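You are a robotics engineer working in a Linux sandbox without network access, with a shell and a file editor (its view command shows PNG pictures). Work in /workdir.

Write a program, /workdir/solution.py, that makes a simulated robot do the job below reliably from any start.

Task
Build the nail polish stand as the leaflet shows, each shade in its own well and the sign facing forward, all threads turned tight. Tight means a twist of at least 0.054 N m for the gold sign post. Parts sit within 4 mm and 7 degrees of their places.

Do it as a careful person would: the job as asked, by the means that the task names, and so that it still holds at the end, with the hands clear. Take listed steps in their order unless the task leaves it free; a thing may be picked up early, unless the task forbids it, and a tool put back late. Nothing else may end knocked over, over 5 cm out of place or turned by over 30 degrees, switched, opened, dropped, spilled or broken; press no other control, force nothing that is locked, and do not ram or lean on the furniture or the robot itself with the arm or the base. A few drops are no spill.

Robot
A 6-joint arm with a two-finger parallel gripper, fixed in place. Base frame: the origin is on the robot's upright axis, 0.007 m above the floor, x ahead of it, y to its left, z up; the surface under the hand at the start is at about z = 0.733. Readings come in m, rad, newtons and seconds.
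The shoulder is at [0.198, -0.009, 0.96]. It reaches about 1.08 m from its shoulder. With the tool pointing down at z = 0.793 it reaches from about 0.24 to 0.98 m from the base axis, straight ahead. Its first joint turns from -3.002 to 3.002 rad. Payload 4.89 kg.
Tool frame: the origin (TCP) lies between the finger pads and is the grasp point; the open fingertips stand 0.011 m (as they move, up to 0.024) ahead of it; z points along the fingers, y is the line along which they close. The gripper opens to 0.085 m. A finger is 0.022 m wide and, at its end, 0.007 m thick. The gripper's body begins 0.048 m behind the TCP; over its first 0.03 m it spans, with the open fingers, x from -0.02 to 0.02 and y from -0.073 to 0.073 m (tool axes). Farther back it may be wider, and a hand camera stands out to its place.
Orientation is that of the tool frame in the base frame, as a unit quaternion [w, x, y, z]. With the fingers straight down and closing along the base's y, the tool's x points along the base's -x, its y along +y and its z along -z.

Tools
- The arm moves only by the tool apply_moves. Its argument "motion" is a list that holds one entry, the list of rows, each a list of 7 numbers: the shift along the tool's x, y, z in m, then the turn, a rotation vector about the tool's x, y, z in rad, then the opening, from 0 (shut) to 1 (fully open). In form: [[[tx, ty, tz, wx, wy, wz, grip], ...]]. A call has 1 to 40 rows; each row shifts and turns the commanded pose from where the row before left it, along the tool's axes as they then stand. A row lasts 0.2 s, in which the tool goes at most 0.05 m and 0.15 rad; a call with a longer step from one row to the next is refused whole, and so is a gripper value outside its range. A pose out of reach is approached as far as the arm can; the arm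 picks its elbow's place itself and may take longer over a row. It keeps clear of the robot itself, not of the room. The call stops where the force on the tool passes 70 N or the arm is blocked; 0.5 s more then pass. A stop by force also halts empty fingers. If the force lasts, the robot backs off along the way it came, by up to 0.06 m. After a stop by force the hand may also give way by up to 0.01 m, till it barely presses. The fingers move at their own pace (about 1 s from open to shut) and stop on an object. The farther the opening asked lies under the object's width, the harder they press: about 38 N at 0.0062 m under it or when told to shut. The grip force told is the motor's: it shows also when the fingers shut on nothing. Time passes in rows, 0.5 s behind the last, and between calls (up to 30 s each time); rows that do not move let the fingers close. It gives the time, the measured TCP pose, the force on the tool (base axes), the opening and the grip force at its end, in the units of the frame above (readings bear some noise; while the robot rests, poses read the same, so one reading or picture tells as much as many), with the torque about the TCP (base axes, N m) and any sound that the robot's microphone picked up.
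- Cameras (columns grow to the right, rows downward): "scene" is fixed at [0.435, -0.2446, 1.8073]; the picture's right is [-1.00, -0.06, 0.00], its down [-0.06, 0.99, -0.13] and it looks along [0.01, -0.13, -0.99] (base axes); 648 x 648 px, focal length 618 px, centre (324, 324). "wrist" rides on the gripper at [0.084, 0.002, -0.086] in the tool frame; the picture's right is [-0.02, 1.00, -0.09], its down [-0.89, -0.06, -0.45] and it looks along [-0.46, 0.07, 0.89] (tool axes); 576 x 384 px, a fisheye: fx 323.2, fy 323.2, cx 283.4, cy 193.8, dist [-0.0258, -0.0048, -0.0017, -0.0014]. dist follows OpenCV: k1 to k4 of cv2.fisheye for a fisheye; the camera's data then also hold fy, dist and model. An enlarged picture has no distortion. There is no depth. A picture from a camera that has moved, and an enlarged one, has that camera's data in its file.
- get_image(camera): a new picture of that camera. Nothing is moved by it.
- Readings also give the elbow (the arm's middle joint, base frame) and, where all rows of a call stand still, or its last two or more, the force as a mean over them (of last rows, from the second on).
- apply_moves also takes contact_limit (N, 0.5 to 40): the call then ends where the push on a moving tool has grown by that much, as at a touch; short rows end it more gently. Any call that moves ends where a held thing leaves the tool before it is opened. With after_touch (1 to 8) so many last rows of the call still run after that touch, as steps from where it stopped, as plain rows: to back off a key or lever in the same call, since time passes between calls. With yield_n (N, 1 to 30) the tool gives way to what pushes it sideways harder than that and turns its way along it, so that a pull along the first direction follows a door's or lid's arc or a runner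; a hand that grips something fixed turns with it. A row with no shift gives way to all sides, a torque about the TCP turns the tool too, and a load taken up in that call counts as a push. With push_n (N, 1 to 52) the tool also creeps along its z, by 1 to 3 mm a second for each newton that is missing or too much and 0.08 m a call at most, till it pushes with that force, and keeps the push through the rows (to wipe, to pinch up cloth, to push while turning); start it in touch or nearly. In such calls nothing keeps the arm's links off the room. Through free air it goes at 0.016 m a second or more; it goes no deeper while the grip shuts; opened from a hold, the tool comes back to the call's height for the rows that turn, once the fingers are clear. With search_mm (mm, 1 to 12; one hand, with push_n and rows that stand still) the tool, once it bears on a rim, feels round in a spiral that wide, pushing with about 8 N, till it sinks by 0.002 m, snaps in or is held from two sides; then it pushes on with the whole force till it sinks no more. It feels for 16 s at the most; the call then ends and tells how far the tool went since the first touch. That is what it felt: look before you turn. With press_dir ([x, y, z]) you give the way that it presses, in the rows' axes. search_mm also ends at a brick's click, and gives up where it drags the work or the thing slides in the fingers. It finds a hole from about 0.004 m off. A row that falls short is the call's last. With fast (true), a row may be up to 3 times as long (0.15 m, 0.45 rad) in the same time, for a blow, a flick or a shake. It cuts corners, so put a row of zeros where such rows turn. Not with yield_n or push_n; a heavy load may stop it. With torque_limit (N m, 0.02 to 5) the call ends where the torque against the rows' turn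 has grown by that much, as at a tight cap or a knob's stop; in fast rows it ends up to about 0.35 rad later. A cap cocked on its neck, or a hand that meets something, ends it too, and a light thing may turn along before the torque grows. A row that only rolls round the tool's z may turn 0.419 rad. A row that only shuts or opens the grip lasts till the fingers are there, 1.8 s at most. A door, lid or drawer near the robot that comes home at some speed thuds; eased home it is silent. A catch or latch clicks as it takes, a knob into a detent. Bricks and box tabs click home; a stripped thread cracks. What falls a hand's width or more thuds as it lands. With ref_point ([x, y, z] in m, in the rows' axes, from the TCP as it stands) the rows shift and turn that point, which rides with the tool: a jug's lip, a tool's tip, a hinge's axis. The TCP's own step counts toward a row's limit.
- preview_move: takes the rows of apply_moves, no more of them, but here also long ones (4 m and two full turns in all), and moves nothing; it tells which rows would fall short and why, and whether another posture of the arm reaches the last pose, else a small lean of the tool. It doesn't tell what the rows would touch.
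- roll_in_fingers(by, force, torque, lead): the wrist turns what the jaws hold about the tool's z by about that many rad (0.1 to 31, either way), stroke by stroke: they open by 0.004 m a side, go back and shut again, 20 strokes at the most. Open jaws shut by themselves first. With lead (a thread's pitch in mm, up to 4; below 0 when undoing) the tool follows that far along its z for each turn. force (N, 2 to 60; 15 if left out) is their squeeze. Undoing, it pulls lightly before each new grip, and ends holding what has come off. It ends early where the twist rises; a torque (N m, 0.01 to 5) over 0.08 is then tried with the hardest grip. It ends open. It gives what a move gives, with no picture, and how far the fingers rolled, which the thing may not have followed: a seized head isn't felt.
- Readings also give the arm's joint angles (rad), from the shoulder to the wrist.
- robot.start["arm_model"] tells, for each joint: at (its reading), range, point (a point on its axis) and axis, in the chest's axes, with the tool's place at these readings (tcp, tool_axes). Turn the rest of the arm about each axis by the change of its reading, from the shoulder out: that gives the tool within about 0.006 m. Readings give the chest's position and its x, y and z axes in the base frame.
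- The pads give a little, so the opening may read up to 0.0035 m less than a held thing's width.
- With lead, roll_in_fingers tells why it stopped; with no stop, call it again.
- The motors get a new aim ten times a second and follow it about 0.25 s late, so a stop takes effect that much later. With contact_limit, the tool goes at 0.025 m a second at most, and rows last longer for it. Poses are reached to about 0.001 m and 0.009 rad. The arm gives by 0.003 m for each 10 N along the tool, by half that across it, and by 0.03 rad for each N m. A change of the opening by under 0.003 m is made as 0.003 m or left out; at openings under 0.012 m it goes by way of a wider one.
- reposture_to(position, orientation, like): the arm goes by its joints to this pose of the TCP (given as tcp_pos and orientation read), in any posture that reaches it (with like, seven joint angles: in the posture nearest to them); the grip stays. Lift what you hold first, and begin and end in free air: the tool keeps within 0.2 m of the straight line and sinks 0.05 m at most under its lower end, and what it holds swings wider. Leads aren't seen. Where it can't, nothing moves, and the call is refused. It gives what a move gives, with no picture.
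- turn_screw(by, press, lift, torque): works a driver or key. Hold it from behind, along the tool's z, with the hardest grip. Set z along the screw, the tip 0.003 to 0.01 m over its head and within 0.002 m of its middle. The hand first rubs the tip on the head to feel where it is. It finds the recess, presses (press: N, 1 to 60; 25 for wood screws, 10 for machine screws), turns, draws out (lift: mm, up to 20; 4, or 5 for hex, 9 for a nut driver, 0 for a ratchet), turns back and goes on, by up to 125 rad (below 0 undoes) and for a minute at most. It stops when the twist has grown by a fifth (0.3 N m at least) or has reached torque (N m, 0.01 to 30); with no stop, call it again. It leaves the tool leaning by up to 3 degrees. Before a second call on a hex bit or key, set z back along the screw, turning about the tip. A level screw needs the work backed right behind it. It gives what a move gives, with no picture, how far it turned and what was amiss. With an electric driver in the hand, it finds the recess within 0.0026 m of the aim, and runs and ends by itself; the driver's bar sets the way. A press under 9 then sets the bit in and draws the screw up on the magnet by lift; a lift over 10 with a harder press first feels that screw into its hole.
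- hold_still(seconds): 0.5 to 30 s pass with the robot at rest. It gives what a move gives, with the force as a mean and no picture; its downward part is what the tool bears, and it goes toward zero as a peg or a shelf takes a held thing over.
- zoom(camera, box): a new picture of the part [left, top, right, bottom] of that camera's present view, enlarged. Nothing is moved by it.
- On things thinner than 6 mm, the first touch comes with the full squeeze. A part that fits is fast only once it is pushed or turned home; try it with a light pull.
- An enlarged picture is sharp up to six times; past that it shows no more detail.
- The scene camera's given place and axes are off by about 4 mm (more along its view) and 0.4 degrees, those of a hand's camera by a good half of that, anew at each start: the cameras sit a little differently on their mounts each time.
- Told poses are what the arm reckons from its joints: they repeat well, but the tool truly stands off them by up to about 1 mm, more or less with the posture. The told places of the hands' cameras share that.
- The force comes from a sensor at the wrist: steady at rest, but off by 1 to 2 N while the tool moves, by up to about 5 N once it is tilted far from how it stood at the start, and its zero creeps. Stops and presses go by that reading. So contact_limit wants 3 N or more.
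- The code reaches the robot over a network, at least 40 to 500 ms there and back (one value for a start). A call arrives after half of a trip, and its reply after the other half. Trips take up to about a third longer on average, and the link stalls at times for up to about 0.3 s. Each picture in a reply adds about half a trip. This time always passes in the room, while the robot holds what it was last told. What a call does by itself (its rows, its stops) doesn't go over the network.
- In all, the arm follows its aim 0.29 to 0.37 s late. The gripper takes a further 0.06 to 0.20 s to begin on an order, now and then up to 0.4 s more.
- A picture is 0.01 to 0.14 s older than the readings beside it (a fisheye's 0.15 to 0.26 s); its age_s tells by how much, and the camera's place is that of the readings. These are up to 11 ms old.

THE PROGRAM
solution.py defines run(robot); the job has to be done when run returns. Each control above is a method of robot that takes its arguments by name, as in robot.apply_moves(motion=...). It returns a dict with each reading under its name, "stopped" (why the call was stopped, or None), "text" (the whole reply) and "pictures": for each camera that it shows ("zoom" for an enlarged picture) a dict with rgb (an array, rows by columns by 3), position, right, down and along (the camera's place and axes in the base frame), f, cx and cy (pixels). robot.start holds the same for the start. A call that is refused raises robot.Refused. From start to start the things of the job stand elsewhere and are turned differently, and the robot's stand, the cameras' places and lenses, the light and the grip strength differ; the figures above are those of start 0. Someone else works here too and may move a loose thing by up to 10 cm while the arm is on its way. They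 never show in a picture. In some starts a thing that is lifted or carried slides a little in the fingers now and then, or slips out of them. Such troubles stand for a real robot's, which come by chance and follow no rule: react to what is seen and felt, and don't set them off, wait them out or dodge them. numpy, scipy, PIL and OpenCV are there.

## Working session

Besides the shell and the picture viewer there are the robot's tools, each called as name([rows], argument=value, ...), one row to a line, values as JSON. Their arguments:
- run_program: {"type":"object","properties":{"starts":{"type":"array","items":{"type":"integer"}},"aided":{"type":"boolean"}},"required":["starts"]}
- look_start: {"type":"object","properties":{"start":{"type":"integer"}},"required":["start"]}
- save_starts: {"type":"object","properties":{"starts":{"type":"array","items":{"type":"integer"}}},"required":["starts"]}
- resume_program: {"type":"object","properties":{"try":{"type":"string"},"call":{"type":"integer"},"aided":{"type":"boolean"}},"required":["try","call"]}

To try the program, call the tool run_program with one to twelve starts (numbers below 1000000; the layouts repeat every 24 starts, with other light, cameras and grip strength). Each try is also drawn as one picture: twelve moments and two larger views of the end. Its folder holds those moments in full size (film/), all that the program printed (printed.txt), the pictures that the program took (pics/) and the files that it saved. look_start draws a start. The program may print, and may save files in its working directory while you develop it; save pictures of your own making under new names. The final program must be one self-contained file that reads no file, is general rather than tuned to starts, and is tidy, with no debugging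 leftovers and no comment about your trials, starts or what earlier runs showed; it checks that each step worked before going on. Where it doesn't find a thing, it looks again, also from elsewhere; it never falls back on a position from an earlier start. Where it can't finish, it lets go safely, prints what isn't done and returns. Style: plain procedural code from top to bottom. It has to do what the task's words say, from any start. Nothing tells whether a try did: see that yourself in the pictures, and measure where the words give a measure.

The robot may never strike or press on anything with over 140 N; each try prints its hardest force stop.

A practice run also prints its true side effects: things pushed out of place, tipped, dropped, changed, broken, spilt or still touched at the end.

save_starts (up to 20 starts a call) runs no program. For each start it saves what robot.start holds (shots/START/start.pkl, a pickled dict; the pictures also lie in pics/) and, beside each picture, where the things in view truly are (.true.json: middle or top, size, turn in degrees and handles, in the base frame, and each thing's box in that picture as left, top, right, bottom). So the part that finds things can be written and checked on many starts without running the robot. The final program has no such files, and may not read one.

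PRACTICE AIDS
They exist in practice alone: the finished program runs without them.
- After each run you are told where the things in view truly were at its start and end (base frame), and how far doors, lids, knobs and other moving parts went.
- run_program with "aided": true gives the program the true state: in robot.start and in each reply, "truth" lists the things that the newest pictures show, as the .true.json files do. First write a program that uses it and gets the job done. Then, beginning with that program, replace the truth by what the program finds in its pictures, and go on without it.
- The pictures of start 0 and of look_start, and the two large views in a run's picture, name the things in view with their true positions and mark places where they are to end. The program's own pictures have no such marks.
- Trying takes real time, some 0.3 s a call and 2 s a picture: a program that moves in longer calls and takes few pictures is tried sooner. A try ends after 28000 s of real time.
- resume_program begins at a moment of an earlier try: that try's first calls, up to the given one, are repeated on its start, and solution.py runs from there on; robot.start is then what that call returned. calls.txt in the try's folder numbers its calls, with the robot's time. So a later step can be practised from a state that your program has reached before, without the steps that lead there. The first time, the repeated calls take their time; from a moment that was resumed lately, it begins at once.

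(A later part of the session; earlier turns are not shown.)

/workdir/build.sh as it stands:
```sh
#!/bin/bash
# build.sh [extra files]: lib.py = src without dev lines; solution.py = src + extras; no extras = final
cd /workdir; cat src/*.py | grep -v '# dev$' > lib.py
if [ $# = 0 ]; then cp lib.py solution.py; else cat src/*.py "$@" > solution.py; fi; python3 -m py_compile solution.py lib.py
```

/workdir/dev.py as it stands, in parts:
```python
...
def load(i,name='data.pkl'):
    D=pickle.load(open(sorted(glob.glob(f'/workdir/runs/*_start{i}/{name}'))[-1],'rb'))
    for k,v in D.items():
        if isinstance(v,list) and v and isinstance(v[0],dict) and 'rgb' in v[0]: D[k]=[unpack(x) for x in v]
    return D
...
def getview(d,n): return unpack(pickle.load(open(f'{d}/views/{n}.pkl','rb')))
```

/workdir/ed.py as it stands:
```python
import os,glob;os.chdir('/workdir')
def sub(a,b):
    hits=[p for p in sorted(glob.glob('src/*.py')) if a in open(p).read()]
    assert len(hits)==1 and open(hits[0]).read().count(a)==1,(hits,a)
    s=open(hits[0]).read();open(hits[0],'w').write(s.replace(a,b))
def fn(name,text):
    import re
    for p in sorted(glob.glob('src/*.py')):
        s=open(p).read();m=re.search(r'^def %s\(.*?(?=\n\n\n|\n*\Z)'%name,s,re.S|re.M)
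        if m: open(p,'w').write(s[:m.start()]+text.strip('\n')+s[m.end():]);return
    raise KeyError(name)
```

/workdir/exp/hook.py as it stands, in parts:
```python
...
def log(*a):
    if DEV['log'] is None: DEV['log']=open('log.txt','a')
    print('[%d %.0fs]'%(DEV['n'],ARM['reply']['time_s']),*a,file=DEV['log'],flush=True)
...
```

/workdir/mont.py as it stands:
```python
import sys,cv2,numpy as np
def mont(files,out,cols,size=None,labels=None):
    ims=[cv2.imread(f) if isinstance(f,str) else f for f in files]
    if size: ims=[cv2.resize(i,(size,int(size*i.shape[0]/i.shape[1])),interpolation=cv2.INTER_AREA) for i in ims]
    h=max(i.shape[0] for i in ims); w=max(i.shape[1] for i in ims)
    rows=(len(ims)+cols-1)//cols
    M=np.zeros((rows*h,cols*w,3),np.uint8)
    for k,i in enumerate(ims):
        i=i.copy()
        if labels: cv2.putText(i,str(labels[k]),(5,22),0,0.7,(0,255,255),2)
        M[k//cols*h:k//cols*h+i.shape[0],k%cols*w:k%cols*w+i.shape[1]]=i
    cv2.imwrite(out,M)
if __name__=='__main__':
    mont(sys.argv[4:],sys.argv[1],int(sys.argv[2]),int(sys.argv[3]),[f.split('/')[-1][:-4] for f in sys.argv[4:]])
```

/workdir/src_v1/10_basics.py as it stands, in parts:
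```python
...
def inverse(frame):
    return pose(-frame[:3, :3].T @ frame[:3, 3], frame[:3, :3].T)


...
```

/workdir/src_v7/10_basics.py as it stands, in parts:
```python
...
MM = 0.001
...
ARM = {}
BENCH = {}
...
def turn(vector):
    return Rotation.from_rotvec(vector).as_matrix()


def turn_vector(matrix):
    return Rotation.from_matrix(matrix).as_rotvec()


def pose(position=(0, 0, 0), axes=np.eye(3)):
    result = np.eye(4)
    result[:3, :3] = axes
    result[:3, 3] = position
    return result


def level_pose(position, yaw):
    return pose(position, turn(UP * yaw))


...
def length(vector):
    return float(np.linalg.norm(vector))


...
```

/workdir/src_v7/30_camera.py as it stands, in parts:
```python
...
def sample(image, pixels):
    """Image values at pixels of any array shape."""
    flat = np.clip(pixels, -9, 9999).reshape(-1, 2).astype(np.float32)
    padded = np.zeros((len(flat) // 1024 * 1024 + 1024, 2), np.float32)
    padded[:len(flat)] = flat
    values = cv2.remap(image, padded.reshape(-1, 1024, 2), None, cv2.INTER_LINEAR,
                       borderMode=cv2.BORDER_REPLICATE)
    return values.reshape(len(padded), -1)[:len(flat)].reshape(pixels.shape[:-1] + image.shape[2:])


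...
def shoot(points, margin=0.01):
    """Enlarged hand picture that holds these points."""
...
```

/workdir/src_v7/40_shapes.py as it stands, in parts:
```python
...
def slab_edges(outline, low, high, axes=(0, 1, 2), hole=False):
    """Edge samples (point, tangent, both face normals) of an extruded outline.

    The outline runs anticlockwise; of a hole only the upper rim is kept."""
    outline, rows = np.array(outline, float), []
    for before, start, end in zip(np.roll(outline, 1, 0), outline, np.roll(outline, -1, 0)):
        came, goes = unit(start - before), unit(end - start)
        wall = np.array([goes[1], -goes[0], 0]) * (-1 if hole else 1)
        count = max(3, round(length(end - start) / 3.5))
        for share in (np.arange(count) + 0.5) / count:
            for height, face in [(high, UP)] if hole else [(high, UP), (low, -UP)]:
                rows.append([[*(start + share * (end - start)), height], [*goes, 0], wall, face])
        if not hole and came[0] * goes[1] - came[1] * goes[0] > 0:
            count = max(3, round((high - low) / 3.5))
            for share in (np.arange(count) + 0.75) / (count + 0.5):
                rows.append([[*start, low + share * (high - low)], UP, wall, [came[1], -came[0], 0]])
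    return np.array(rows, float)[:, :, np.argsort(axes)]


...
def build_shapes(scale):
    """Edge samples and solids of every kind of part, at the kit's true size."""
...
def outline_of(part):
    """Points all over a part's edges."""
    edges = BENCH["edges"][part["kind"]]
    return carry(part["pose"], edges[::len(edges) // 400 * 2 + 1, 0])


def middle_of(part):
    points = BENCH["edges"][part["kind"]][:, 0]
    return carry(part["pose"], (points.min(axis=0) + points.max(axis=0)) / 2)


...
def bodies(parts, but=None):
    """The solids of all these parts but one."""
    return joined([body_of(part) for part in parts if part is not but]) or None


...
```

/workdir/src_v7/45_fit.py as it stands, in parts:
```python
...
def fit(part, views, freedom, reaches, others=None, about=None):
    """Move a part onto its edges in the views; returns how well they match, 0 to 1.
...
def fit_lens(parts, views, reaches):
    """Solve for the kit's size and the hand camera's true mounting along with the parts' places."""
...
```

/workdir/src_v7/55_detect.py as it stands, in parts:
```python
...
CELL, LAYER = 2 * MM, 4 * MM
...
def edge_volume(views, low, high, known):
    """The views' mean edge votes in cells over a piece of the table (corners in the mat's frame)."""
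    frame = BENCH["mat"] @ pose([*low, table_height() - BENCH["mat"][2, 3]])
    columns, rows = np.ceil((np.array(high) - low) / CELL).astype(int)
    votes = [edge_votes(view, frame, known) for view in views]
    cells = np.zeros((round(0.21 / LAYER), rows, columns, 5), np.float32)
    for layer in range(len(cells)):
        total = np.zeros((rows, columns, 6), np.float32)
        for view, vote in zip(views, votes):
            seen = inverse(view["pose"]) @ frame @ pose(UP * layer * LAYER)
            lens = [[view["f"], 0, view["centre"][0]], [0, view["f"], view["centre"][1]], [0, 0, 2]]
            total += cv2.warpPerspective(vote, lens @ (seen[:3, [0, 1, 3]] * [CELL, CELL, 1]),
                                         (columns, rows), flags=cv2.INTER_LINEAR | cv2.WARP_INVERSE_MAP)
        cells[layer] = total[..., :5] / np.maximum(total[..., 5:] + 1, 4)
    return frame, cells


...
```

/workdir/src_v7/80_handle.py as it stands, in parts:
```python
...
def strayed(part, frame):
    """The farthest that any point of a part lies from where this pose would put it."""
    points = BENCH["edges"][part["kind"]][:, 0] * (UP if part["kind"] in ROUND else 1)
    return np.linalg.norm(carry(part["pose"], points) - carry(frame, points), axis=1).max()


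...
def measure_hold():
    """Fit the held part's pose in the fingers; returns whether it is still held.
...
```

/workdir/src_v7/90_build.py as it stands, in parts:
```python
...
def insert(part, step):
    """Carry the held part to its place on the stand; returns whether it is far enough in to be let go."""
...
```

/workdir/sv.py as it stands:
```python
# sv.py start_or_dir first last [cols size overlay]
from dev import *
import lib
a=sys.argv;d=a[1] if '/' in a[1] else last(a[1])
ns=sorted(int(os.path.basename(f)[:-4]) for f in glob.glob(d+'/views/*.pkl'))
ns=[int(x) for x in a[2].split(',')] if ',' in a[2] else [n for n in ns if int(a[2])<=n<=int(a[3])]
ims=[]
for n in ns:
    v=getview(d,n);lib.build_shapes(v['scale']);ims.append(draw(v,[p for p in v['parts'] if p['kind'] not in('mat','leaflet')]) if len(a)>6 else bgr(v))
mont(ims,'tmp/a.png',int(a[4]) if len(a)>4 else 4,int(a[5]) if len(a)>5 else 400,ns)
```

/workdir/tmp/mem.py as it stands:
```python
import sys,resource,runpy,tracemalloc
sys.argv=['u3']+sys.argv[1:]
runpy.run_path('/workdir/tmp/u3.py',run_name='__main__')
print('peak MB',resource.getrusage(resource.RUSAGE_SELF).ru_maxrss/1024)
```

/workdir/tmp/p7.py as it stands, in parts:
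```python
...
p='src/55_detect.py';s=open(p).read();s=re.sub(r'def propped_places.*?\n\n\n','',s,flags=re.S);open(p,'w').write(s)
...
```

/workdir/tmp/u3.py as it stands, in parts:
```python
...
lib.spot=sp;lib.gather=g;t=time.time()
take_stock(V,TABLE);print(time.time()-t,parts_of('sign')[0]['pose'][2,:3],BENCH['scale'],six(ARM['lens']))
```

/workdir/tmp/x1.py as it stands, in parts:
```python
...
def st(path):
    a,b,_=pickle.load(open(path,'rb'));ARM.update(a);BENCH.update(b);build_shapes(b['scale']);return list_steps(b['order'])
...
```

```bash
cd /workdir; cut -c1-170 /tmp/bash_jobs.1000/8c4b865f6412/stdout; python3 sv.py runs/036_start105 184,186,189,203 0 2 576 overlay; sed -n '/\[239 976s\]/,/STEP front rail/p' runs/036_start105/log.txt | cut -c1-130 | grep -v apply_moves; grep -E "^(19[1-4]|200|201)\b" runs/036_start105/calls.txt | cut -c1-260
```

```text
82:def getview(d,n): return unpack(pickle.load(open(f'{d}/views/{n}.pkl','rb')))
final 0.9960881487511868 [ 1.92 -3.28  1.35  1.2  -0.1  -0.9 ]
first 0.9950277902768475 [ 2.34 -3.01  0.91  1.3  -0.6  -4.8 ]
   rail [0.84, 0.8, 0.8] -> [0.84, 0.8, 0.8]
   post [0.92, 0.9, 0.39, 0.32] -> [0.92, 0.89, 0.38, 0.42]
   side [0.88, 0.83, 0.32] -> [0.88, 0.83, 0.37]
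   bottle [0.88, 0.86, 0.86, 0.86, 0.85, 0.84, 0.84, 0.83, 0.83, 0.82, 0.78, 0.73, 0.42, 0.41] -> [0.88, 0.85, 0.86, 0.85, 0.85, 0.84, 0.82, 0.83, 0.83, 0.82, 0.78, 0.74,
   sign [0.92, 0.43, 0.43] -> [0.92, 0.46, 0.42]
714.4050822257996 [-0.109  -0.2967  0.9487] 0.9960554271595627 [ 1.93 -3.32  1.37  1.2  -0.1  -0.9 ]
peak MB 530.57421875
imports MB 90.58203125
src/30_camera.py:18:    return dict(pose=told_pose(picture), f=picture["f"], rgb=np.asarray(picture["rgb"], np.float32),
src/30_camera.py:26:    size = np.array(view["rgb"].shape[1::-1])
src/30_camera.py:52:    size = np.array(lens["rgb"].shape[1::-1])
src/45_fit.py:40:    profile = sample(found["view"]["rgb"], spots).mean(axis=2)
src/50_find.py:32:        colour = sample(cv2.GaussianBlur(view["rgb"], (0, 0), 1.0), pixels) + 6
src/55_detect.py:45:    rgb = cv2.GaussianBlur(view["rgb"], (0, 0), 1.0)
src/60_shades.py:30:        samples.append(sample(view["rgb"], pixels)[seen & ~hidden(screens, points, view["pose"][:3, 3], MM)])
src/60_shades.py:44:    grey = cv2.GaussianBlur(view["rgb"].mean(axis=-1), (0, 0), 0.8)
src/60_shades.py:60:        names, misfit = name_shades(np.median(sample(view["rgb"], cv2.perspectiveTransform(discs, warp)), axis=1))
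[239 976s]   level 0.077 0 14
[241 984s]   hold 241 0.82 [-0.09  0.05 -0.05 -1.5   0.   -0.  ] 0.0059
[243 990s]     pressed [ 0.49  0.77 12.65 13.    2.    5.3 ] [0.3, 1.9, 2.1] True
[245 996s] FIND AGAIN side [221.   61.6 -16.1]
[256 1030s]   below [0.88, 0.88]
[256 1030s] STEP right side 1 [222.8  62.1 -16.1] fit cost 0.04 total 0.13 spare 0.016  [ 0. -0.  1.]
[258 1036s]   glance side 258 0.87 [-0.25  0.26  0.    0.    0.    2.2 ]
[260 1042s]   glance side 260 0.88 [ 0.27 -0.12  0.    0.    0.    0.4 ]
[261 1046s]   shut 0.0059 0.0056736936083763775 [0.9, 0.6, 0.2]
[263 1050s]   hold 263 0.89 [ 0.21  0.27 -0.42 -3.   -0.   -1.7 ] 0.0059
[263 1050s]   level 0.077 0 14
[265 1058s]   hold 265 0.89 [ 0.13  0.09 -0.18 -1.2   0.   -2.6 ] 0.0059
[266 1058s]   stand 266 0.92 [ -3.91  -0.03   0.12   0.    -0.   -31.5 ]
[268 1062s]   hold 268 0.89 [ 0.02  0.03 -0.01 -3.1   0.   -2.1 ] 0.0059
[269 1062s]   stand 269 0.9 [-0.45 -0.11  0.04  0.   -0.    1.9 ]
[270 1067s]     miss [ 0.38 -0.49  0.27 -0.49]
[271 1069s]     miss [-0.44 -0.07 -0.55 -0.07]
[272 1073s]     pressed [ 0.26  0.26 -0.22  1.    1.9  -1.1 ] [0.7, 0.3, -0.5] True
[273 1073s]   hold 273 0.87 [-0.01 -0.09  0.07  0.6   0.   -0.2 ] 0.0059
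[273 1073s]     gaps [-0.5 -0.4]
[276 1080s]   stand 276 0.84 [ 0.46  0.91 -0.12 -0.    0.    0.6 ]
[276 1080s]   glance side 276 0.9 [ 0.08 -0.23 -0.17  1.8  -0.6  -6.3 ]
[276 1080s] SAVE step real 2341 cpu 104
[276 1080s] STEP front rail 0 [373.3 153.4 -16.4] fit cost 0.00 total 0.07 spare 0.016  [ 0. -0.  1.]
191 811.7 s apply_moves
192 813.6 s apply_moves
193 831.6 s apply_moves
194 833.4 s apply_moves
200 842.8 s apply_moves
201 860.6 s apply_moves
```

View /workdir/tmp/a.png

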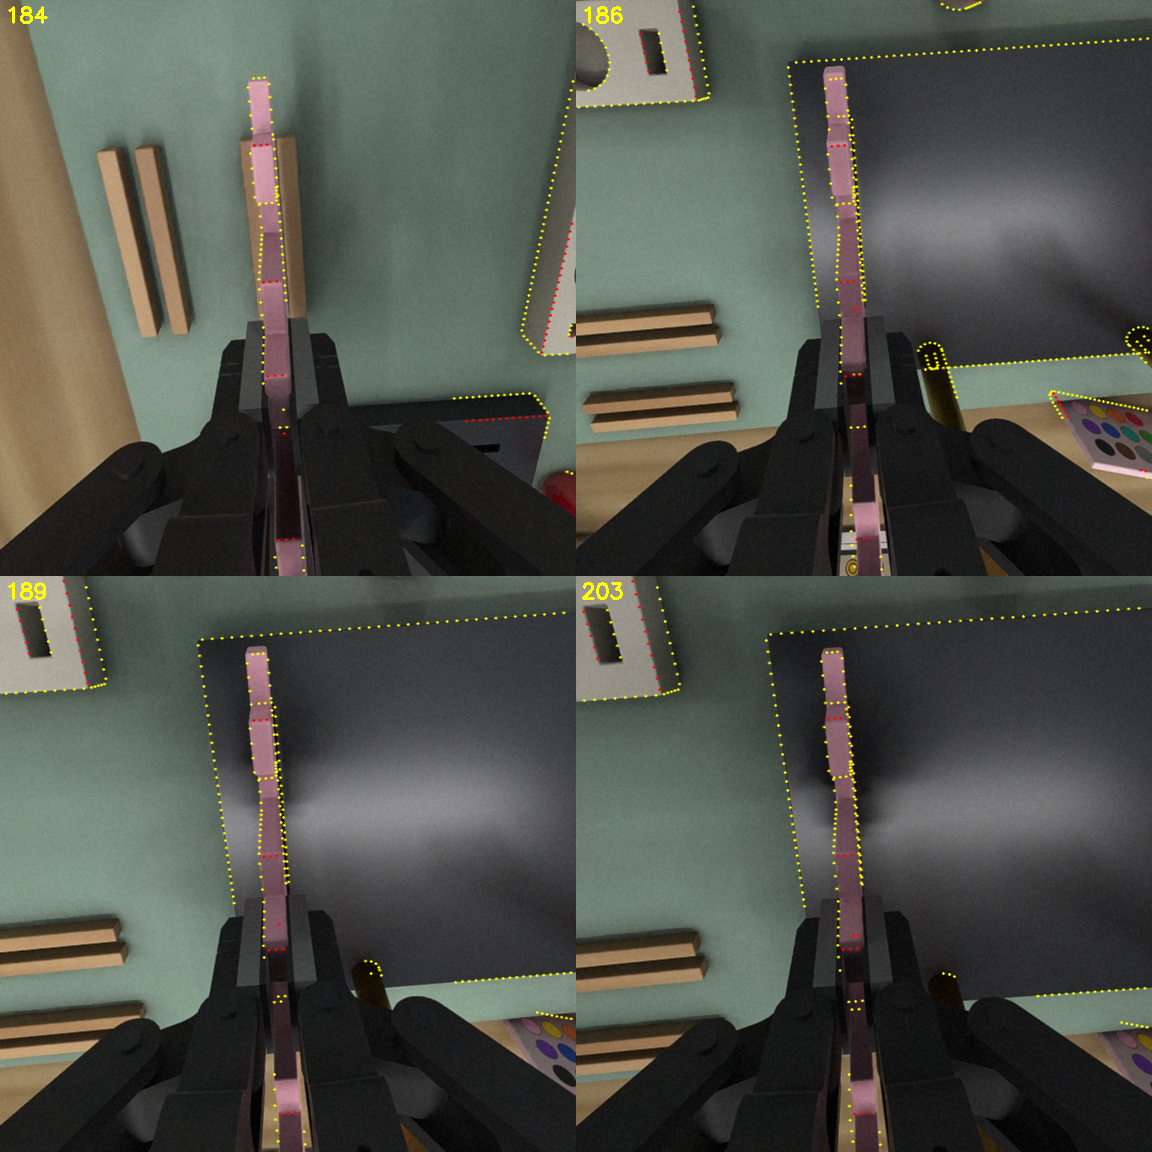

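```bash
cd /workdir; export OMP_NUM_THREADS=1 OPENBLAS_NUM_THREADS=1; grep -H "SAVE stock" runs/03[1256]*/log.txt runs/020*/log.txt | sed 's/runs.//;s/.log.txt.*real/ real/' | tr '\n' ';'; echo; grep -E "sign" runs/036_start100/log.txt | head -8 | cut -c1-150; cat > tmp/a3.py <<'E'
import sys;sys.path.insert(0,'/workdir/tmp')
from x1 import *
np.set_printoptions(suppress=True,precision=2,linewidth=200)
def six(F): return np.r_[(F[:3,3]*1000).round(2),(turn_vector(F[:3,:3])*1000).round(1)]
d='runs/036_start105';st(d+'/state_177.pkl')
v0=getview(d,186)
part=min([p for p in v0['parts'] if p['kind']=='side'],key=lambda p:length(middle_of(p)-v0['tool'][:3,3]))
hold=inverse(v0['tool'])@part['pose']
for n in (184,186,189,203):
    view=getview(d,n);print(n)
    for z,tip in product((0,),(0,-.05,.05,-.1,.1)):
        seen=dict(part,pose=view['tool']@pose([0,0,z],turn([0,tip,0]))@hold)
        m=fit(seen,[view],[.003,.001,.003,.01,.05,.01],(.004,.002,.001),None,view['tool'])
        print('  ',z,tip,round(m,3),six(inverse(view['tool'])@seen['pose']@inverse(hold)))
E
python3 tmp/a3.py; cat tmp/u5.py
```

```text
031_start26 real 258 cpu 74;031_start34 real 235 cpu 66;031_start53 real 248 cpu 66;031_start60 real 247 cpu 62;032_start35 real 338 cpu 67;032_start37 real 335 cpu 65;032_start38 real 353 cpu 71;032_start42 real 337 cpu 66;032_start43 real 341 cpu 70;032_start44 real 345 cpu 73;032_start45 real 338 cpu 69;035_start61 real 190 cpu 56;035_start85 real 173 cpu 55;036_start100 real 1494 cpu 745;036_start105 real 820 cpu 92;020_start0 real 161 cpu 53;020_start4 real 159 cpu 51;
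[76 159s]   spot sign 1 [0.92, 0.45, 0.42]
[76 159s]   found sign 0.92 [-253.9  149.4  -19.4] [ 0.5441 -0.6899  0.7828] [-0.11 -0.3   0.95]
[531 1384s] STEP sign 0 [-254.4  148.2  -19.8] fit cost 0.30 total 0.63 spare 0.016  [-0.11 -0.3   0.95]
[533 1393s]   glance sign 533 0.85 [  0.41   0.69   0.26   2.2    6.   -19.2 ]
[535 1398s]   glance sign 535 0.76 [-0.22  0.06 -0.01 -0.4  -1.    3.3 ]
[551 1430s]   glance sign 551 0.92 [-0.14 -0.01  0.92 61.9   4.5  -0.3 ]
[561 1459s]   glance sign 553 0.92 [-0.   -0.01  1.2  57.2  -0.1  -0.1 ]
184
   0 0 0.898 [  0.34  -0.05  -0.44  -0.6  -14.9   -2.6 ]
   0 -0.05 0.9 [  0.49   0.05  -0.62   0.5  -20.6   -3.2 ]
   0 0.05 0.879 [ 0.18 -0.06 -0.25 -0.8  -6.   -2.3 ]
   0 -0.1 0.859 [  0.71  -0.    -0.91  -0.2  -33.3   -3.2 ]
   0 0.1 0.585 [ 0.07 -0.02  0.48 -0.1  69.2  -0.2 ]
186
   0 0 0.788 [ 1.13  0.31  0.08  1.2  12.1  -2.1 ]
   0 -0.05 0.79 [ 1.69  0.32 -0.56  1.3  -5.2  -2.3 ]
   0 0.05 0.755 [ 0.71  0.28  0.47  0.8  24.4  -2.  ]
   0 -0.1 0.647 [  1.24   0.19  -0.42  -0.1  -84.7   -2.3 ]
   0 0.1 0.729 [ 0.17  0.33  0.97  1.6  75.4  -1.1 ]
189
   0 0 0.801 [ 1.13  0.32 -0.03  0.   13.1  -3.5 ]
   0 -0.05 0.806 [ 1.82  0.36 -0.62  0.5  -3.5  -3.6 ]
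   0 0.05 0.768 [ 0.58  0.3   0.67 -0.2  28.   -3.4 ]
   0 -0.1 0.663 [  1.11   0.29  -0.39  -0.3  -83.6   -3.9 ]
   0 0.1 0.797 [ 0.18  0.32  0.4   0.2  76.   -1.7 ]
203
   0 0 0.817 [ 1.09  0.28 -0.24  1.7  14.5  -1.7 ]
   0 -0.05 0.807 [ 1.4   0.26 -0.48  1.4   2.   -1.7 ]
   0 0.05 0.79 [ 0.76  0.25  0.05  1.3  24.5  -1.4 ]
   0 -0.1 0.599 [  0.62   0.16  -0.17   0.2  -94.9   -1.9 ]
   0 0.1 0.778 [ 0.23  0.27  0.26  1.6  72.5  -0.3 ]
# hold benchmark: prior at grasp taken as truth (first hold view of each pick + later views), perturbed by fake slides
import sys,re;sys.path.insert(0,'/workdir')
from dev import *
import lib
from lib import *
def six(F): return np.r_[(F[:3,3]*1000).round(1),(turn_vector(F[:3,:3])*1000).round(0)]
kinds=sys.argv[1:];R=[]
for d in sorted(glob.glob('runs/02[023]_start*')):
    a,b,_=pickle.load(open(sorted(glob.glob(d+'/state_*.pkl'))[0],'rb'));ARM.update(a);BENCH.update(b);build_shapes(BENCH['scale'])
    txt=open(d+'/log.txt').read().split('STEP ')[1:];nb=0
    for t in txt:
        kind=re.match(r'(.*?) \d',t)[1].split()[-1]
        if kind not in kinds: continue
        nb+=1
        if 'start4'==d[-6:] and t.startswith('sign 0'): continue
        if kind=='bottle' and nb%4: continue
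        hs=re.findall(r'hold (\d+) [\d.]+ \[([^\]]*)\]',t.split('pressed')[0])[:3]
        if not hs or any(abs(float(h[1].split()[2]))>1.9 or abs(float(h[1].split()[0]))>2.5 for h in hs): continue
        H=None
        for n,_ in hs[::2]:
            v=getview(d,int(n));BENCH['parts']=v['parts'];p=min(parts_of(kind),key=lambda p:length(middle_of(p)-carry(v['tool'],[0,0,.03]))+(p['state']=='built'))
            if H is None: H=inverse(v['tool'])@p['pose']
            lib.shoot=lambda *a:v
            for k,(sl,tp) in enumerate((((0,0,0),0),((0,0,.002),0),((0,0,.004),0),((0,0,.007),0),((.003,0,0),0),((-.004,0,.002),0),((0,0,.002),.1),((0,0,0),-.1))):
                ARM.update(held=p,hold=inverse(pose(sl,turn([0,tp,0])))@H);p['pose']=v['tool']@ARM['hold']
                measure_hold();e=strayed(p,v['tool']@H)*1000;R.append((k,e,p['match']))
                if e>(2.5 if k==0 else 99): print(d[5:],n,kind,k,round(p['match'],2),round(e,1),six(ARM['hold']@inverse(H)))
R=np.array(R)
print(kinds,len(R)//8,'bad',[int((R[R[:,0]==k,1]>2.5).sum()) for k in range(8)],'median',[round(float(np.median(R[R[:,0]==k,1])),1) for k in range(8)],'match min %.2f med %.2f'%(R[::8,2].min(),np.median(R[::8,2])),'%.0fs'%time.process_time())
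```

```bash
cd /workdir; export OMP_NUM_THREADS=1 OPENBLAS_NUM_THREADS=1; sed -i "s#runs/02\[023\]_start\*#runs/03[12]_start*#" tmp/u5.py; python3 tmp/u5.py side; cat > tmp/q101.py <<'E'
from ed import *
sub('''        if not hole and came[0] * goes[1] - came[1] * goes[0] > 0:
''','''        if not hole:
''')
E
PYTHONPATH=. python3 tmp/q101.py && ./build.sh exp/hook.py && python3 tmp/a3.py && python3 tmp/u5.py side
```

```text
['side'] 42 bad [0, 1, 2, 1, 0, 3, 1, 2] median [0.6, 0.7, 0.7, 0.7, 0.7, 0.6, 1.2, 1.0] match min 0.78 med 0.89 66s
184
   0 0 0.884 [  0.35   0.03  -0.45   0.3  -13.1   -3.1 ]
   0 -0.05 0.87 [  0.49   0.04  -0.62   0.4  -19.4   -3.3 ]
   0 0.05 0.793 [ 0.01  0.02 -0.12  0.1  19.8  -1.9 ]
   0 -0.1 0.871 [  0.7   -0.01  -0.87  -0.3  -27.3   -3.3 ]
   0 0.1 0.728 [-0.28  0.    0.54  0.1  48.6  -1.4 ]
186
   0 0 0.699 [ 1.12  0.31  0.14  1.1  12.5  -2.1 ]
   0 -0.05 0.628 [  0.51   0.17   0.1   -0.5  -37.    -2.2 ]
   0 0.05 0.688 [ 1.74  0.31  0.25  1.3  39.1  -1.4 ]
   0 -0.1 0.558 [  1.93   0.25  -0.8    0.5  -66.3   -2.6 ]
   0 0.1 0.758 [ 0.58  0.25  2.03  0.6  65.5  -1.1 ]
189
   0 0 0.735 [ 1.12  0.32 -0.03  0.   13.2  -3.5 ]
   0 -0.05 0.573 [  0.44   0.25   0.1   -0.8  -37.1   -3.3 ]
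   0 0.05 0.71 [ 0.57  0.3   0.68 -0.2  27.9  -3.4 ]
   0 -0.1 0.624 [  1.13   0.29  -0.37  -0.3  -81.9   -3.9 ]
   0 0.1 0.615 [ 0.25  0.31  0.71 -0.1  74.3  -2.1 ]
203
   0 0 0.745 [ 1.08  0.27 -0.23  1.6  14.7  -1.7 ]
   0 -0.05 0.612 [ -0.16   0.2    0.41   0.7  -49.9   -1.8 ]
   0 0.05 0.728 [ 0.77  0.25  0.04  1.3  24.7  -1.4 ]
   0 -0.1 0.627 [   0.93    0.21   -0.29    1.1  -100.7    -1.6 ]
   0 0.1 0.655 [ 0.25  0.24  1.05  1.3  71.9  -0.5 ]
031_start60 180 side 0 0.89 3.9 [ 0.  -0.3  2.1  2.  25.  -1. ]
['side'] 42 bad [1, 1, 1, 1, 0, 1, 1, 1] median [0.6, 0.6, 0.7, 0.7, 0.6, 0.6, 0.9, 0.8] match min 0.78 med 0.87 71s
```

```bash
cd /workdir; export OMP_NUM_THREADS=1 OPENBLAS_NUM_THREADS=1; sed '/^for n in/,$d' tmp/a3.py > tmp/a4.py; cat >> tmp/a4.py <<'E'
for n in (186,189,203):
    view=getview(d,n);print(n);R=[]
    for x,z,tip in product((-.002,0,.002),(-.002,0,.002,.004,.006),np.arange(-.06,.2,.025)):
        seen=dict(part,pose=view['tool']@pose([x,0,z],turn([0,tip,0]))@hold)
        m=fit(seen,[view],[.003,.001,.003,.01,.05,.01],(.002,.001),None,view['tool'])
        R.append((round(m,3),x,z,round(tip,3),six(inverse(view['tool'])@seen['pose']@inverse(hold))))
    R.sort(key=lambda r:-r[0]);shown=[]
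    for r in R:
        if len(shown)<4 and all(abs(r[4][4]-s[4][4])>8 or abs(r[4][2]-s[4][2])>1 for s in shown): shown.append(r);print('  ',*r)
E
python3 tmp/a4.py
```

```text
186
   0.847 0.002 0.006 0.065 [-0.37 -0.01  8.29 -2.1  85.8  -1.  ]
   0.805 0 0.006 0.115 [ -0.59   0.03   7.86  -1.7  125.8   -0.5 ]
   0.781 0 0.006 0.14 [ -1.08   0.02   7.55  -1.6  152.2    0.7 ]
   0.78 0.002 0.006 0.09 [  0.01   0.05   7.8   -1.3  109.3   -0.7 ]
189
   0.81 0 0.006 0.115 [ -0.41   0.05   7.92  -2.6  117.8   -1.7 ]
   0.803 0 0.006 0.165 [ -1.1    0.06   7.34  -2.6  166.9    0.4 ]
   0.793 0 0.006 0.14 [ -1.16   0.04   7.54  -2.8  152.4   -0.4 ]
   0.759 0.002 0 -0.06 [  2.92   0.38  -1.06   1.   -28.5   -3.6 ]
203
   0.849 0.002 0.006 0.065 [-0.38 -0.01  8.22 -1.3  84.2  -1.3 ]
   0.836 0.002 0.006 0.09 [ -0.13   0.03   7.83  -0.7  106.5   -0.6 ]
   0.774 0.002 -0.002 0.015 [ 2.64  0.38 -1.26  2.7  18.1  -1.8 ]
   0.772 -0.002 0.006 0.165 [ -1.75   0.01   7.5   -1.   170.9    1.6 ]
```

```bash
cd /workdir; python3 - <<'E'
import re,glob,numpy as np
for f in sorted(glob.glob('/workdir/runs/02[0-7]*/log.txt')+glob.glob('/workdir/runs/031*/log.txt')):
    k=0;lab=''
    for l in open(f):
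        if 'STEP' in l: k=0;lab=' '.join(l.split('STEP')[1].split()[:2])
        m=re.search(r' hold (\d+) ([\d.]+) \[(.*?)\]',l)
        if m:
            k+=1;v=np.array(m[3].split(),float)
            if k<=3 and (np.hypot(v[0],v[2])>3.2 or abs(v[4])>40): print(f.split('/')[-2],lab,k,m[1],m[2],v[[0,2,4]])
E
sed -n '/\[17[0-9] /p;/\[18[0-9] /p;/\[19[0-3] /p' runs/031_start60/log.txt | cut -c1-120
```

```text
020_start0 front rail 2 192 0.95 [0.02 3.72 2.  ]
023_start33 left side 3 146 0.86 [-0.69  3.41 36.1 ]
023_start33 sign 3 1 565 0.88 [  2.03  -1.69 -85.2 ]
023_start39 middle rail 2 207 0.96 [0.02 4.52 0.6 ]
023_start40 left side 2 140 0.85 [-0.75  6.33 29.5 ]
026_start27 left side 2 144 0.87 [-0.6   5.68 36.2 ]
026_start47 right side 1 161 0.62 [4.8  5.85 0.  ]
026_start47 red bottle 1 423 0.82 [ 0.39 12.53 -0.  ]
027_start30 sign 0 1 476 0.87 [ 0.11 14.1   0.  ]
027_start30 sign 0 2 478 0.89 [-0.   4.1  0. ]
027_start31 pink bottle 1 478 0.8 [-0.27  5.97 -0.  ]
027_start60 early sign 2 85 0.64 [4.49 3.99 0.  ]
031_start34 black bottle 3 307 0.77 [  0.7    6.97 -59.3 ]
031_start60 early sign 2 86 0.77 [  3.79   4.28 -31.8 ]
[170 646s]   glance side 170 0.92 [ 0.06 -0.18 -0.    0.   -0.   -0.  ]
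[172 651s]   glance side 172 0.9 [-0.16 -0.33 -0.    0.    0.    0.1 ]
[173 654s]   shut 0.0061 0.005630357878054366 [-0.2, 0.1, -0.2]
[175 657s]   hold 175 0.89 [ 0.16 -0.17 -0.01 -0.9  -0.    0.9 ] 0.0061
[175 657s]   level 0.077 0 14
[177 664s]   hold 177 0.86 [ 0.57  0.02  1.51  0.5   0.   -0.2 ] 0.0061
[178 664s]   stand 178 0.9 [-0.38  0.2   0.09  0.   -0.   -1.5 ]
[180 667s]   hold 180 0.85 [-0.15 -0.06  0.27  1.3   0.   -0.7 ] 0.0061
[181 667s]   stand 181 0.89 [-0.05 -0.08 -0.02 -0.   -0.    2.2 ]
[182 670s]     miss [0.26 0.18 0.01 0.18]
[183 673s]     pressed [-0.24  0.32  1.75  0.9   1.2  -2.5 ] [-0.4, -0.2, 0.8] True
[184 673s]   hold 184 0.87 [-0.12  0.01  0.07 -0.1   0.    0.2 ] 0.0061
[184 673s]     gaps [1.8 2. ]
[187 679s]   stand 187 0.89 [-0.37  0.14  0.07  0.   -0.   -3.4 ]
[187 679s]   glance side 187 0.93 [ 0.15 -0.2  -0.6  -2.7  -0.9  -0.6 ]
[187 679s] SAVE step real 1000 cpu 90
[187 679s] STEP front rail 0 [280.5  11.4 -16.5] fit cost 0.00 total 0.04 spare 0.016  [-0. -0.  1.]
[189 686s]   glance rail 189 0.97 [0.36 0.01 0.   0.   0.   0.3 ]
[191 691s]   glance rail 191 0.97 [-0.2   0.06  0.    0.    0.    0.1 ]
[192 694s]   shut 0.0397 0.03931372693799364 [0.0, -0.2, 0.4]
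```

```bash
cd /workdir; export OMP_NUM_THREADS=1 OPENBLAS_NUM_THREADS=1; cat > tmp/q102.py <<'E'
from ed import *
fn('measure_hold','''def measure_hold():
    """Fit the held part's pose in the fingers; returns whether it is still held.

    A slide has to show clearly to be believed, and so has a mere turn of a thin part, seen edge on."""
    part = ARM["held"]
    if not part:
        return False
    view, others = shoot(outline_of(part), 0.012), bodies(BENCH["parts"], part)
    tool, best = view["tool"], -np.inf
    guesses = [([x, 0, z], 0) for x in (0, -0.004, 0.004) for z in (0, 0.003, 0.006, 0.01)]
    guesses += [([0, 0, z], way * tip)
                for z, way, tip in product((0, 0.004, 0.008, 0.012), (-1, 1), (0.02, 0.07, 0.13, 0.25))]
    for slide, tip in guesses:
        seen = dict(part, pose=tool @ pose(slide, turn([0, tip, 0])) @ ARM["hold"])
        seen["match"] = fit(seen, [view], [0.003, 0.001, 0.003, 0.01, 0.05 if tip else 0.0005, 0.01],
                            (0.004, 0.002, 0.001), others, tool)
        slid = length((seen["pose"] @ inverse(ARM["hold"]) - tool)[:3, 3]) > 2.5 * MM
        doubt = 0 if not tip else 0.02 if slid or ARM["span"] > 0.008 else 0.1
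        score = seen["match"] - doubt - min(0.04, 15 * strayed(seen, tool @ ARM["hold"]))
        if score > best:
            best = score
            part.update(seen)
    log("  hold", view["n"], round(part["match"], 2), six(inverse(view["tool"]) @ part["pose"] @ inverse(ARM["hold"])), ARM["width"])  # dev
    ARM["hold"] = inverse(tool) @ part["pose"]
    return True
''')
E
for k in post rail bottle sign; do timeout 130 python3 <(sed 's#03\[12\]_start\*#032_start3*#' tmp/u5.py) $k; done; PYTHONPATH=. python3 tmp/q102.py && ./build.sh exp/hook.py; sed '/^for n in/,$d' tmp/a3.py > tmp/a5.py; cat >> tmp/a5.py <<'E'
BENCH['parts']=v0['parts']
for n in (184,186,189,195,197,203,205):
    view=getview(d,n);lib.shoot=lambda *a:view;ARM.update(held=part,hold=hold,span=.0057);part['pose']=view['tool']@hold;measure_hold();print(n,round(part['match'],2),six(ARM['hold']@inverse(hold)))
E
python3 tmp/a5.py; grep -n span tmp/u5.py
```

```text
['post'] 12 bad [0, 0, 0, 0, 0, 0, 0, 0] median [0.8, 1.0, 0.9, 0.9, 0.9, 1.0, 1.2, 0.7] match min 0.87 med 0.93 20s
['rail'] 14 bad [0, 0, 0, 0, 0, 0, 0, 0] median [0.7, 0.7, 0.7, 0.7, 0.7, 0.7, 0.7, 0.7] match min 0.96 med 0.97 39s
['bottle'] 12 bad [0, 0, 0, 0, 0, 0, 1, 0] median [0.3, 0.7, 0.5, 0.6, 0.5, 0.5, 0.9, 0.5] match min 0.81 med 0.85 17s
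['sign'] 2 bad [0, 0, 0, 0, 0, 0, 0, 0] median [0.7, 1.0, 0.9, 0.9, 0.7, 1.0, 1.3, 1.0] match min 0.91 med 0.92 4s
184 0.86 [ 0.11 -0.01 -0.24 -0.3   0.   -2.4 ]
186 0.89 [-0.85 -0.03  8.78 -2.4  95.   -1.2 ]
189 0.87 [-0.96 -0.01  8.77 -3.5  96.9  -2.8 ]
195 0.87 [ -1.07  -0.1    8.76   0.1  102.7    0.  ]
197 0.87 [-0.94 -0.09  8.83 -0.5  94.5  -0.5 ]
203 0.87 [-0.94 -0.07  8.78  0.8  92.5  -0.7 ]
205 0.87 [-0.76 -0.07  8.53 -0.7  92.6  -0.3 ]
```

```bash
cd /workdir; export OMP_NUM_THREADS=1 OPENBLAS_NUM_THREADS=1; python3 tmp/mem.py runs/036_start105 | cut -c1-200; grep -n "def unpack" -A2 dev.py; cat > tmp/q103.py <<'E'
from ed import *
sub('''rgb=np.asarray(picture["rgb"], np.float32),''','''rgb=np.array(picture["rgb"], np.uint8, order="C"),''')
sub('''                       borderMode=cv2.BORDER_REPLICATE)
''','''                       borderMode=cv2.BORDER_REPLICATE).astype(np.float32)
''')
sub('''    rgb = cv2.GaussianBlur(view["rgb"], (0, 0), 1.0)
''','''    rgb = cv2.GaussianBlur(view["rgb"].astype(np.float32), (0, 0), 1.0)
''')
sub('''    cells = np.zeros((round(0.21 / LAYER), rows, columns, 5), np.float32)''','''    cells = np.zeros((round(0.21 / LAYER), rows, columns, 5), np.int8)''')
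sub('''        cells[layer] = total[..., :5] / np.maximum(total[..., 5:] + 1, 4)''','''        cells[layer] = np.rint(127 * total[..., :5] / np.maximum(total[..., 5:] + 1, 4))''')
E
PYTHONPATH=. python3 tmp/q103.py && ./build.sh exp/hook.py; python3 - <<'E'
import pickle
s=pickle.load(open('/workdir/shots/0/start.pkl','rb'));print(s['pictures']['scene']['rgb'].dtype,s['pictures']['wrist']['rgb'].dtype)
E
grep -n '"score"' src/*.py | cut -c1-140
```

```text
Still running in the background as job /tmp/bash_jobs.1000/061972d3e7db (pid 1216).
```

```bash
cd /workdir; J=/tmp/bash_jobs.1000/061972d3e7db; cat $J/rc 2>/dev/null; cut -c1-200 $J/stdout; tail -3 $J/stderr; ps -eo pid,rss,pcpu,etime,cmd --sort=-rss | head -3 | cut -c1-150; grep -E "spot|found" runs/036_start105/log.txt | head -26 | cut -c1-140 | grep -v "found bottle"
```

```text
0
final 0.9953848435748031 [ 1.21 -0.34  0.66  4.8  -2.4   5.4 ]
first 0.9963582540894501 [ 1.11 -0.76  0.05  3.2  -0.2  -1.6 ]
   rail [0.68, 0.68, 0.67, 0.48, 0.48] -> [0.68, 0.67, 0.67, 0.44, 0.48]
   post [0.89, 0.88, 0.45, 0.38] -> [0.89, 0.89, 0.44, 0.38]
   side [0.85, 0.83] -> [0.85, 0.83]
   bottle [0.87, 0.84, 0.84, 0.83, 0.82, 0.81, 0.81, 0.8, 0.79, 0.78, 0.77, 0.69, 0.37] -> [0.87, 0.84, 0.84, 0.82, 0.82, 0.81, 0.82, 0.8, 0.79, 0.78, 0.76, 0.69, 0.39]
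   sign [0.83] -> [0.83]
855.7175600528717 [-0.  0.  1.] 0.9953242084369692 [ 1.15 -0.41  0.72  4.8  -2.3   5.5 ]
peak MB 571.578125
23:def unpack(v):
24-    import lib
25-    v=dict(v);v['rgb']=cv2.imdecode(v['rgb'],1).astype(np.float32)
uint8 uint8
src/55_detect.py:172:    for part in sorted(propped, key=lambda part: -part["score"]):
  PID   RSS %CPU     ELAPSED CMD
    1 14236  0.2    14:55:44 /process_api --firecracker-init --addr 0.0.0.0:2024 --max-ws-buffer-size 32768 --block-local-connections --log-vsock-port
[91 279s]   spot rail 3 [0.92, 0.88, 0.86]
[91 279s]   found rail 0.92 [268.6 -98.  -15.8] [ 0.356  -0.2341  0.7549] [-0. -0.  1.]
[91 279s]   found rail 0.88 [ 261.2 -157.7  -15.8] [ 0.3197 -0.1862  0.7549] [-0. -0.  1.]
[91 279s]   found rail 0.86 [381.  120.8 -15.6] [ 0.4277 -0.4694  0.7551] [ 0. -0.  1.]
[91 279s]   spot post 2 [0.89, 0.89, 0.45, 0.38]
[91 279s]   found post 0.89 [323.8  95.6 -15.7] [ 0.4511 -0.4114  0.834 ] [0. 0. 1.]
[91 279s]   found post 0.89 [331.7  51.7 -15.8] [ 0.4148 -0.3854  0.8338] [0. 0. 1.]
[91 279s]   spot side 2 [0.85, 0.84, 0.47]
[91 279s]   found side 0.85 [224.4  47.9 -15.9] [ 0.4892 -0.308   0.7972] [ 0. -0.  1.]
[91 279s]   found side 0.84 [224.4 104.6 -15.8] [ 0.5288 -0.3487  0.7974] [ 0. -0.  1.]
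[91 279s]   spot bottle 12 [0.88, 0.88, 0.85, 0.85, 0.84, 0.83, 0.82, 0.81, 0.81, 0.79, 0.78, 0.7, 0.43, 0.37]
[91 279s]   spot sign 1 [0.83]
[91 279s]   found sign 0.83 [-112.9  181.2  -27.6] [ 0.8233 -0.1669  0.7612] [0. 0. 1.]
```

```bash
cd /workdir; export OMP_NUM_THREADS=1 OPENBLAS_NUM_THREADS=1; head -5 runs/036_start105/log.txt | cut -c1-150; sed -i "s/cv2.imdecode(v\['rgb'\],1).astype(np.float32)/cv2.imdecode(v['rgb'],1)/" dev.py; sed -i 's/^take_stock(V,TABLE)/calibrate(V);take_stock(V,TABLE)/' tmp/u3.py; for r in 036_start105 035_start61 032_start45 026_start47; do timeout 130 python3 tmp/mem.py runs/$r | tail -7 | sed 's/.*-> //' | tr '\n' ' ' | cut -c1-420; echo; grep spot runs/$r/log.txt | head -5 | sed 's/.*spot//' | tr '\n' ' '; echo; done
```

```text
[13 37s] plate 0.4729187766209848 [ 0.6308 -0.1006  0.7665] 1.009788412260217
[28 82s] plate 0.8808326942339653 [ 0.617  -0.1172  0.762 ] 0.9963582540894501
[31 90s] leaflet [113.97 257.07 -28.4   -0.     0.   -84.8 ] 63.79411459291685
[31 90s] 0.31351157747761976 ['red', 'orange', 'yellow', 'pink', 'green', 'teal', 'blue', 'purple', 'white', 'grey', 'brown', 'black']
[91 279s]   spot rail 3 [0.92, 0.88, 0.86]
[0.92, 0.88, 0.87] [0.89, 0.9, 0.45, 0.39] [0.85, 0.83] [0.87, 0.84, 0.84, 0.82, 0.82, 0.82, 0.81, 0.8, 0.79, 0.79, 0.75, 0.69, 0.38] [0.83] 43.687878131866455 [-0.  0.  1.] 0.9954051156033893 [ 1.16 -0.39  0.72  4.8  -2.3   5.5 ] peak MB 307.09765625 

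 rail 3 [0.92, 0.88, 0.86]  post 2 [0.89, 0.89, 0.45, 0.38]  side 2 [0.85, 0.84, 0.47]  bottle 12 [0.88, 0.88, 0.85, 0.85, 0.84, 0.83, 0.82, 0.81, 0.81, 0.79, 0.78, 0.7, 0.43, 0.37]  sign 1 [0.83] 
[0.89, 0.84, 0.84] [0.91, 0.87, 0.48, 0.39] [0.81, 0.8, 0.33] [0.86, 0.83, 0.83, 0.81, 0.82, 0.8, 0.82, 0.79, 0.77, 0.78, 0.75, 0.7, 0.44] [0.77] 38.75145721435547 [ 0. -0.  1.] 0.9267559296559658 [ 1.55 -0.38 -3.56 -4.4   2.1   1.7 ] peak MB 286.99609375 

 rail 3 [0.89, 0.84, 0.84]  post 2 [0.9, 0.87, 0.46, 0.4]  side 2 [0.81, 0.81]  bottle 12 [0.86, 0.83, 0.83, 0.81, 0.82, 0.81, 0.8, 0.81, 0.78, 0.78, 0.75, 0.7, 0.42, 0.42]  sign 1 [0.77] 
[0.88, 0.87, 0.87] [0.94, 0.92, 0.42, 0.38] [0.85, 0.84] [0.86, 0.84, 0.83, 0.83, 0.82, 0.82, 0.8, 0.8, 0.8, 0.78, 0.73, 0.66, 0.41, 0.4] [0.84, 0.45] 38.27489686012268 [-0.  0.  1.] 0.9857559226614675 [ 2.42 -0.37  3.21 -1.1  -1.5   3.2 ] peak MB 287.2578125 

 rail 3 [0.88, 0.87, 0.87]  post 2 [0.94, 0.91, 0.41, 0.37]  side 2 [0.85, 0.85, 0.35]  bottle 12 [0.86, 0.84, 0.83, 0.83, 0.82, 0.82, 0.8, 0.81, 0.8, 0.76, 0.72, 0.67, 0.41, 0.39]  sign 1 [0.84, 0.45] 
[0.9, 0.89, 0.87] [0.92, 0.92, 0.38, 0.39] [0.85, 0.84] [0.88, 0.86, 0.86, 0.84, 0.84, 0.83, 0.83, 0.83, 0.82, 0.8, 0.8, 0.72, 0.36, 0.31] [0.78, 0.34, 0.33] 41.92663621902466 [ 0.0514  0.9974 -0.0497] 0.9514500970043951 [ 0.77 -0.36  6.63  0.   -3.4   8.5 ] peak MB 286.12890625 

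 rail 3 [0.91, 0.89, 0.87]  post 2 [0.92, 0.92, 0.36, 0.38]  side 2 [0.85, 0.85, 0.4]  bottle 12 [0.9, 0.84, 0.83, 0.85, 0.84, 0.84, 0.83, 0.83, 0.83, 0.82, 0.76, 0.71, 0.3, 0.31]  sign 1 [0.77, 0.33, 0.33] 
```

```bash
cd /workdir; export OMP_NUM_THREADS=1 OPENBLAS_NUM_THREADS=1; cat > tmp/a6.py <<'E'
import sys;sys.path.insert(0,'/workdir/tmp')
from x1 import *
rng=np.random.default_rng(0)
def old(frame,views):
    plate=dict(kind='plate',pose=frame);turned = dict(plate, pose=frame @ level_pose([0, 0, 0], np.pi))
    for part in (plate, turned): part["match"] = fit(part, views, [0.05, 0.05, 0.02, 0, 0, 0.2], [0.03, 0.02, 0.012])
    fit_lens([plate], views, [0.012, 0.008, 0.004, 0.002])
    for part in (plate, turned): part["match"] = fit(part, views, [0.01, 0.01, 0.01, 0, 0, 0.05], [0.006, 0.003, 0.002])
    return max(plate, turned, key=lambda part: part["match"])
def best(part,frames,views,freedom,reaches):
    G=[dict(part,pose=f) for f in frames]
    for g in G: g['match']=fit(g,views,freedom,reaches)
    return max(G,key=lambda g:g['match'])
def new(frame,views):
    plate=best(dict(kind='plate'),[frame@pose([x,y,0]) for x,y in product((0,-.03,.03),repeat=2)],views,[0.05, 0.05, 0.02, 0, 0, 0.2], [0.03, 0.02, 0.012,0.006])
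    fit_lens([plate], views, [0.012, 0.008, 0.004, 0.002])
    return best(plate,[plate['pose']@level_pose([0,0,0],y) for y in (0,np.pi)],views,[0.01, 0.01, 0.01, 0, 0, 0.05], [0.006, 0.003, 0.002])
T=[]
for d in sorted(glob.glob('runs/03[1256]_start*')+glob.glob('runs/02[67]_start*')):
    fs=sorted(glob.glob(d+'/state_*.pkl'),key=lambda f:int(f.split('_')[-1][:-4]))
    if not fs: continue
    st(fs[0]);true=BENCH['plate']['pose']
    ns=sorted(int(os.path.basename(f)[:-4]) for f in glob.glob(d+'/views/*.pkl'))[:6];V=[getview(d,n) for n in ns];rough=V[0]['parts'][0]['pose'];o=[]
    for k in range(3):
        frame=rough@level_pose(rng.normal(size=3)*[.015,.015,0]*(k>0),rng.normal()*.03*(k>0))
        for f in (old,new):
            ARM['lens']=np.eye(4);build_shapes(.965)
            for v in V: v['pose']=v['told']
            p=f(frame,V);ok=length((p['pose']-true)[:3,3])<.006 and p['pose'][:3,0]@true[:3,0]>.9;o.append(round(p['match'],2)*(1 if ok else -1))
    T.append(o)
    if min(o)<.6: print(d,(inverse(true)@rough)[:3,3].round(3),o,flush=True)
T=np.array(T);print(len(T),'old bad',(T[:,::2]<.6).sum(0),'new bad',(T[:,1::2]<.6).sum(0),time.process_time())
E
timeout 560 python3 tmp/a6.py
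```

```text
runs/027_start31 [-0.001 -0.007 -0.005] [0.91, 0.91, 0.91, 0.91, -0.48, 0.91]
runs/031_start26 [-0.001 -0.021  0.001] [0.9, 0.9, 0.9, 0.9, -0.48, 0.9]
runs/035_start61 [-0.002  0.009 -0.01 ] [0.9, 0.9, -0.55, 0.9, 0.9, 0.9]
runs/036_start105 [-0.034 -0.019 -0.001] [-0.48, 0.89, -0.34, 0.89, -0.4, 0.89]
23 old bad [1 2 3] new bad [0 0 0] 181.638602237
```

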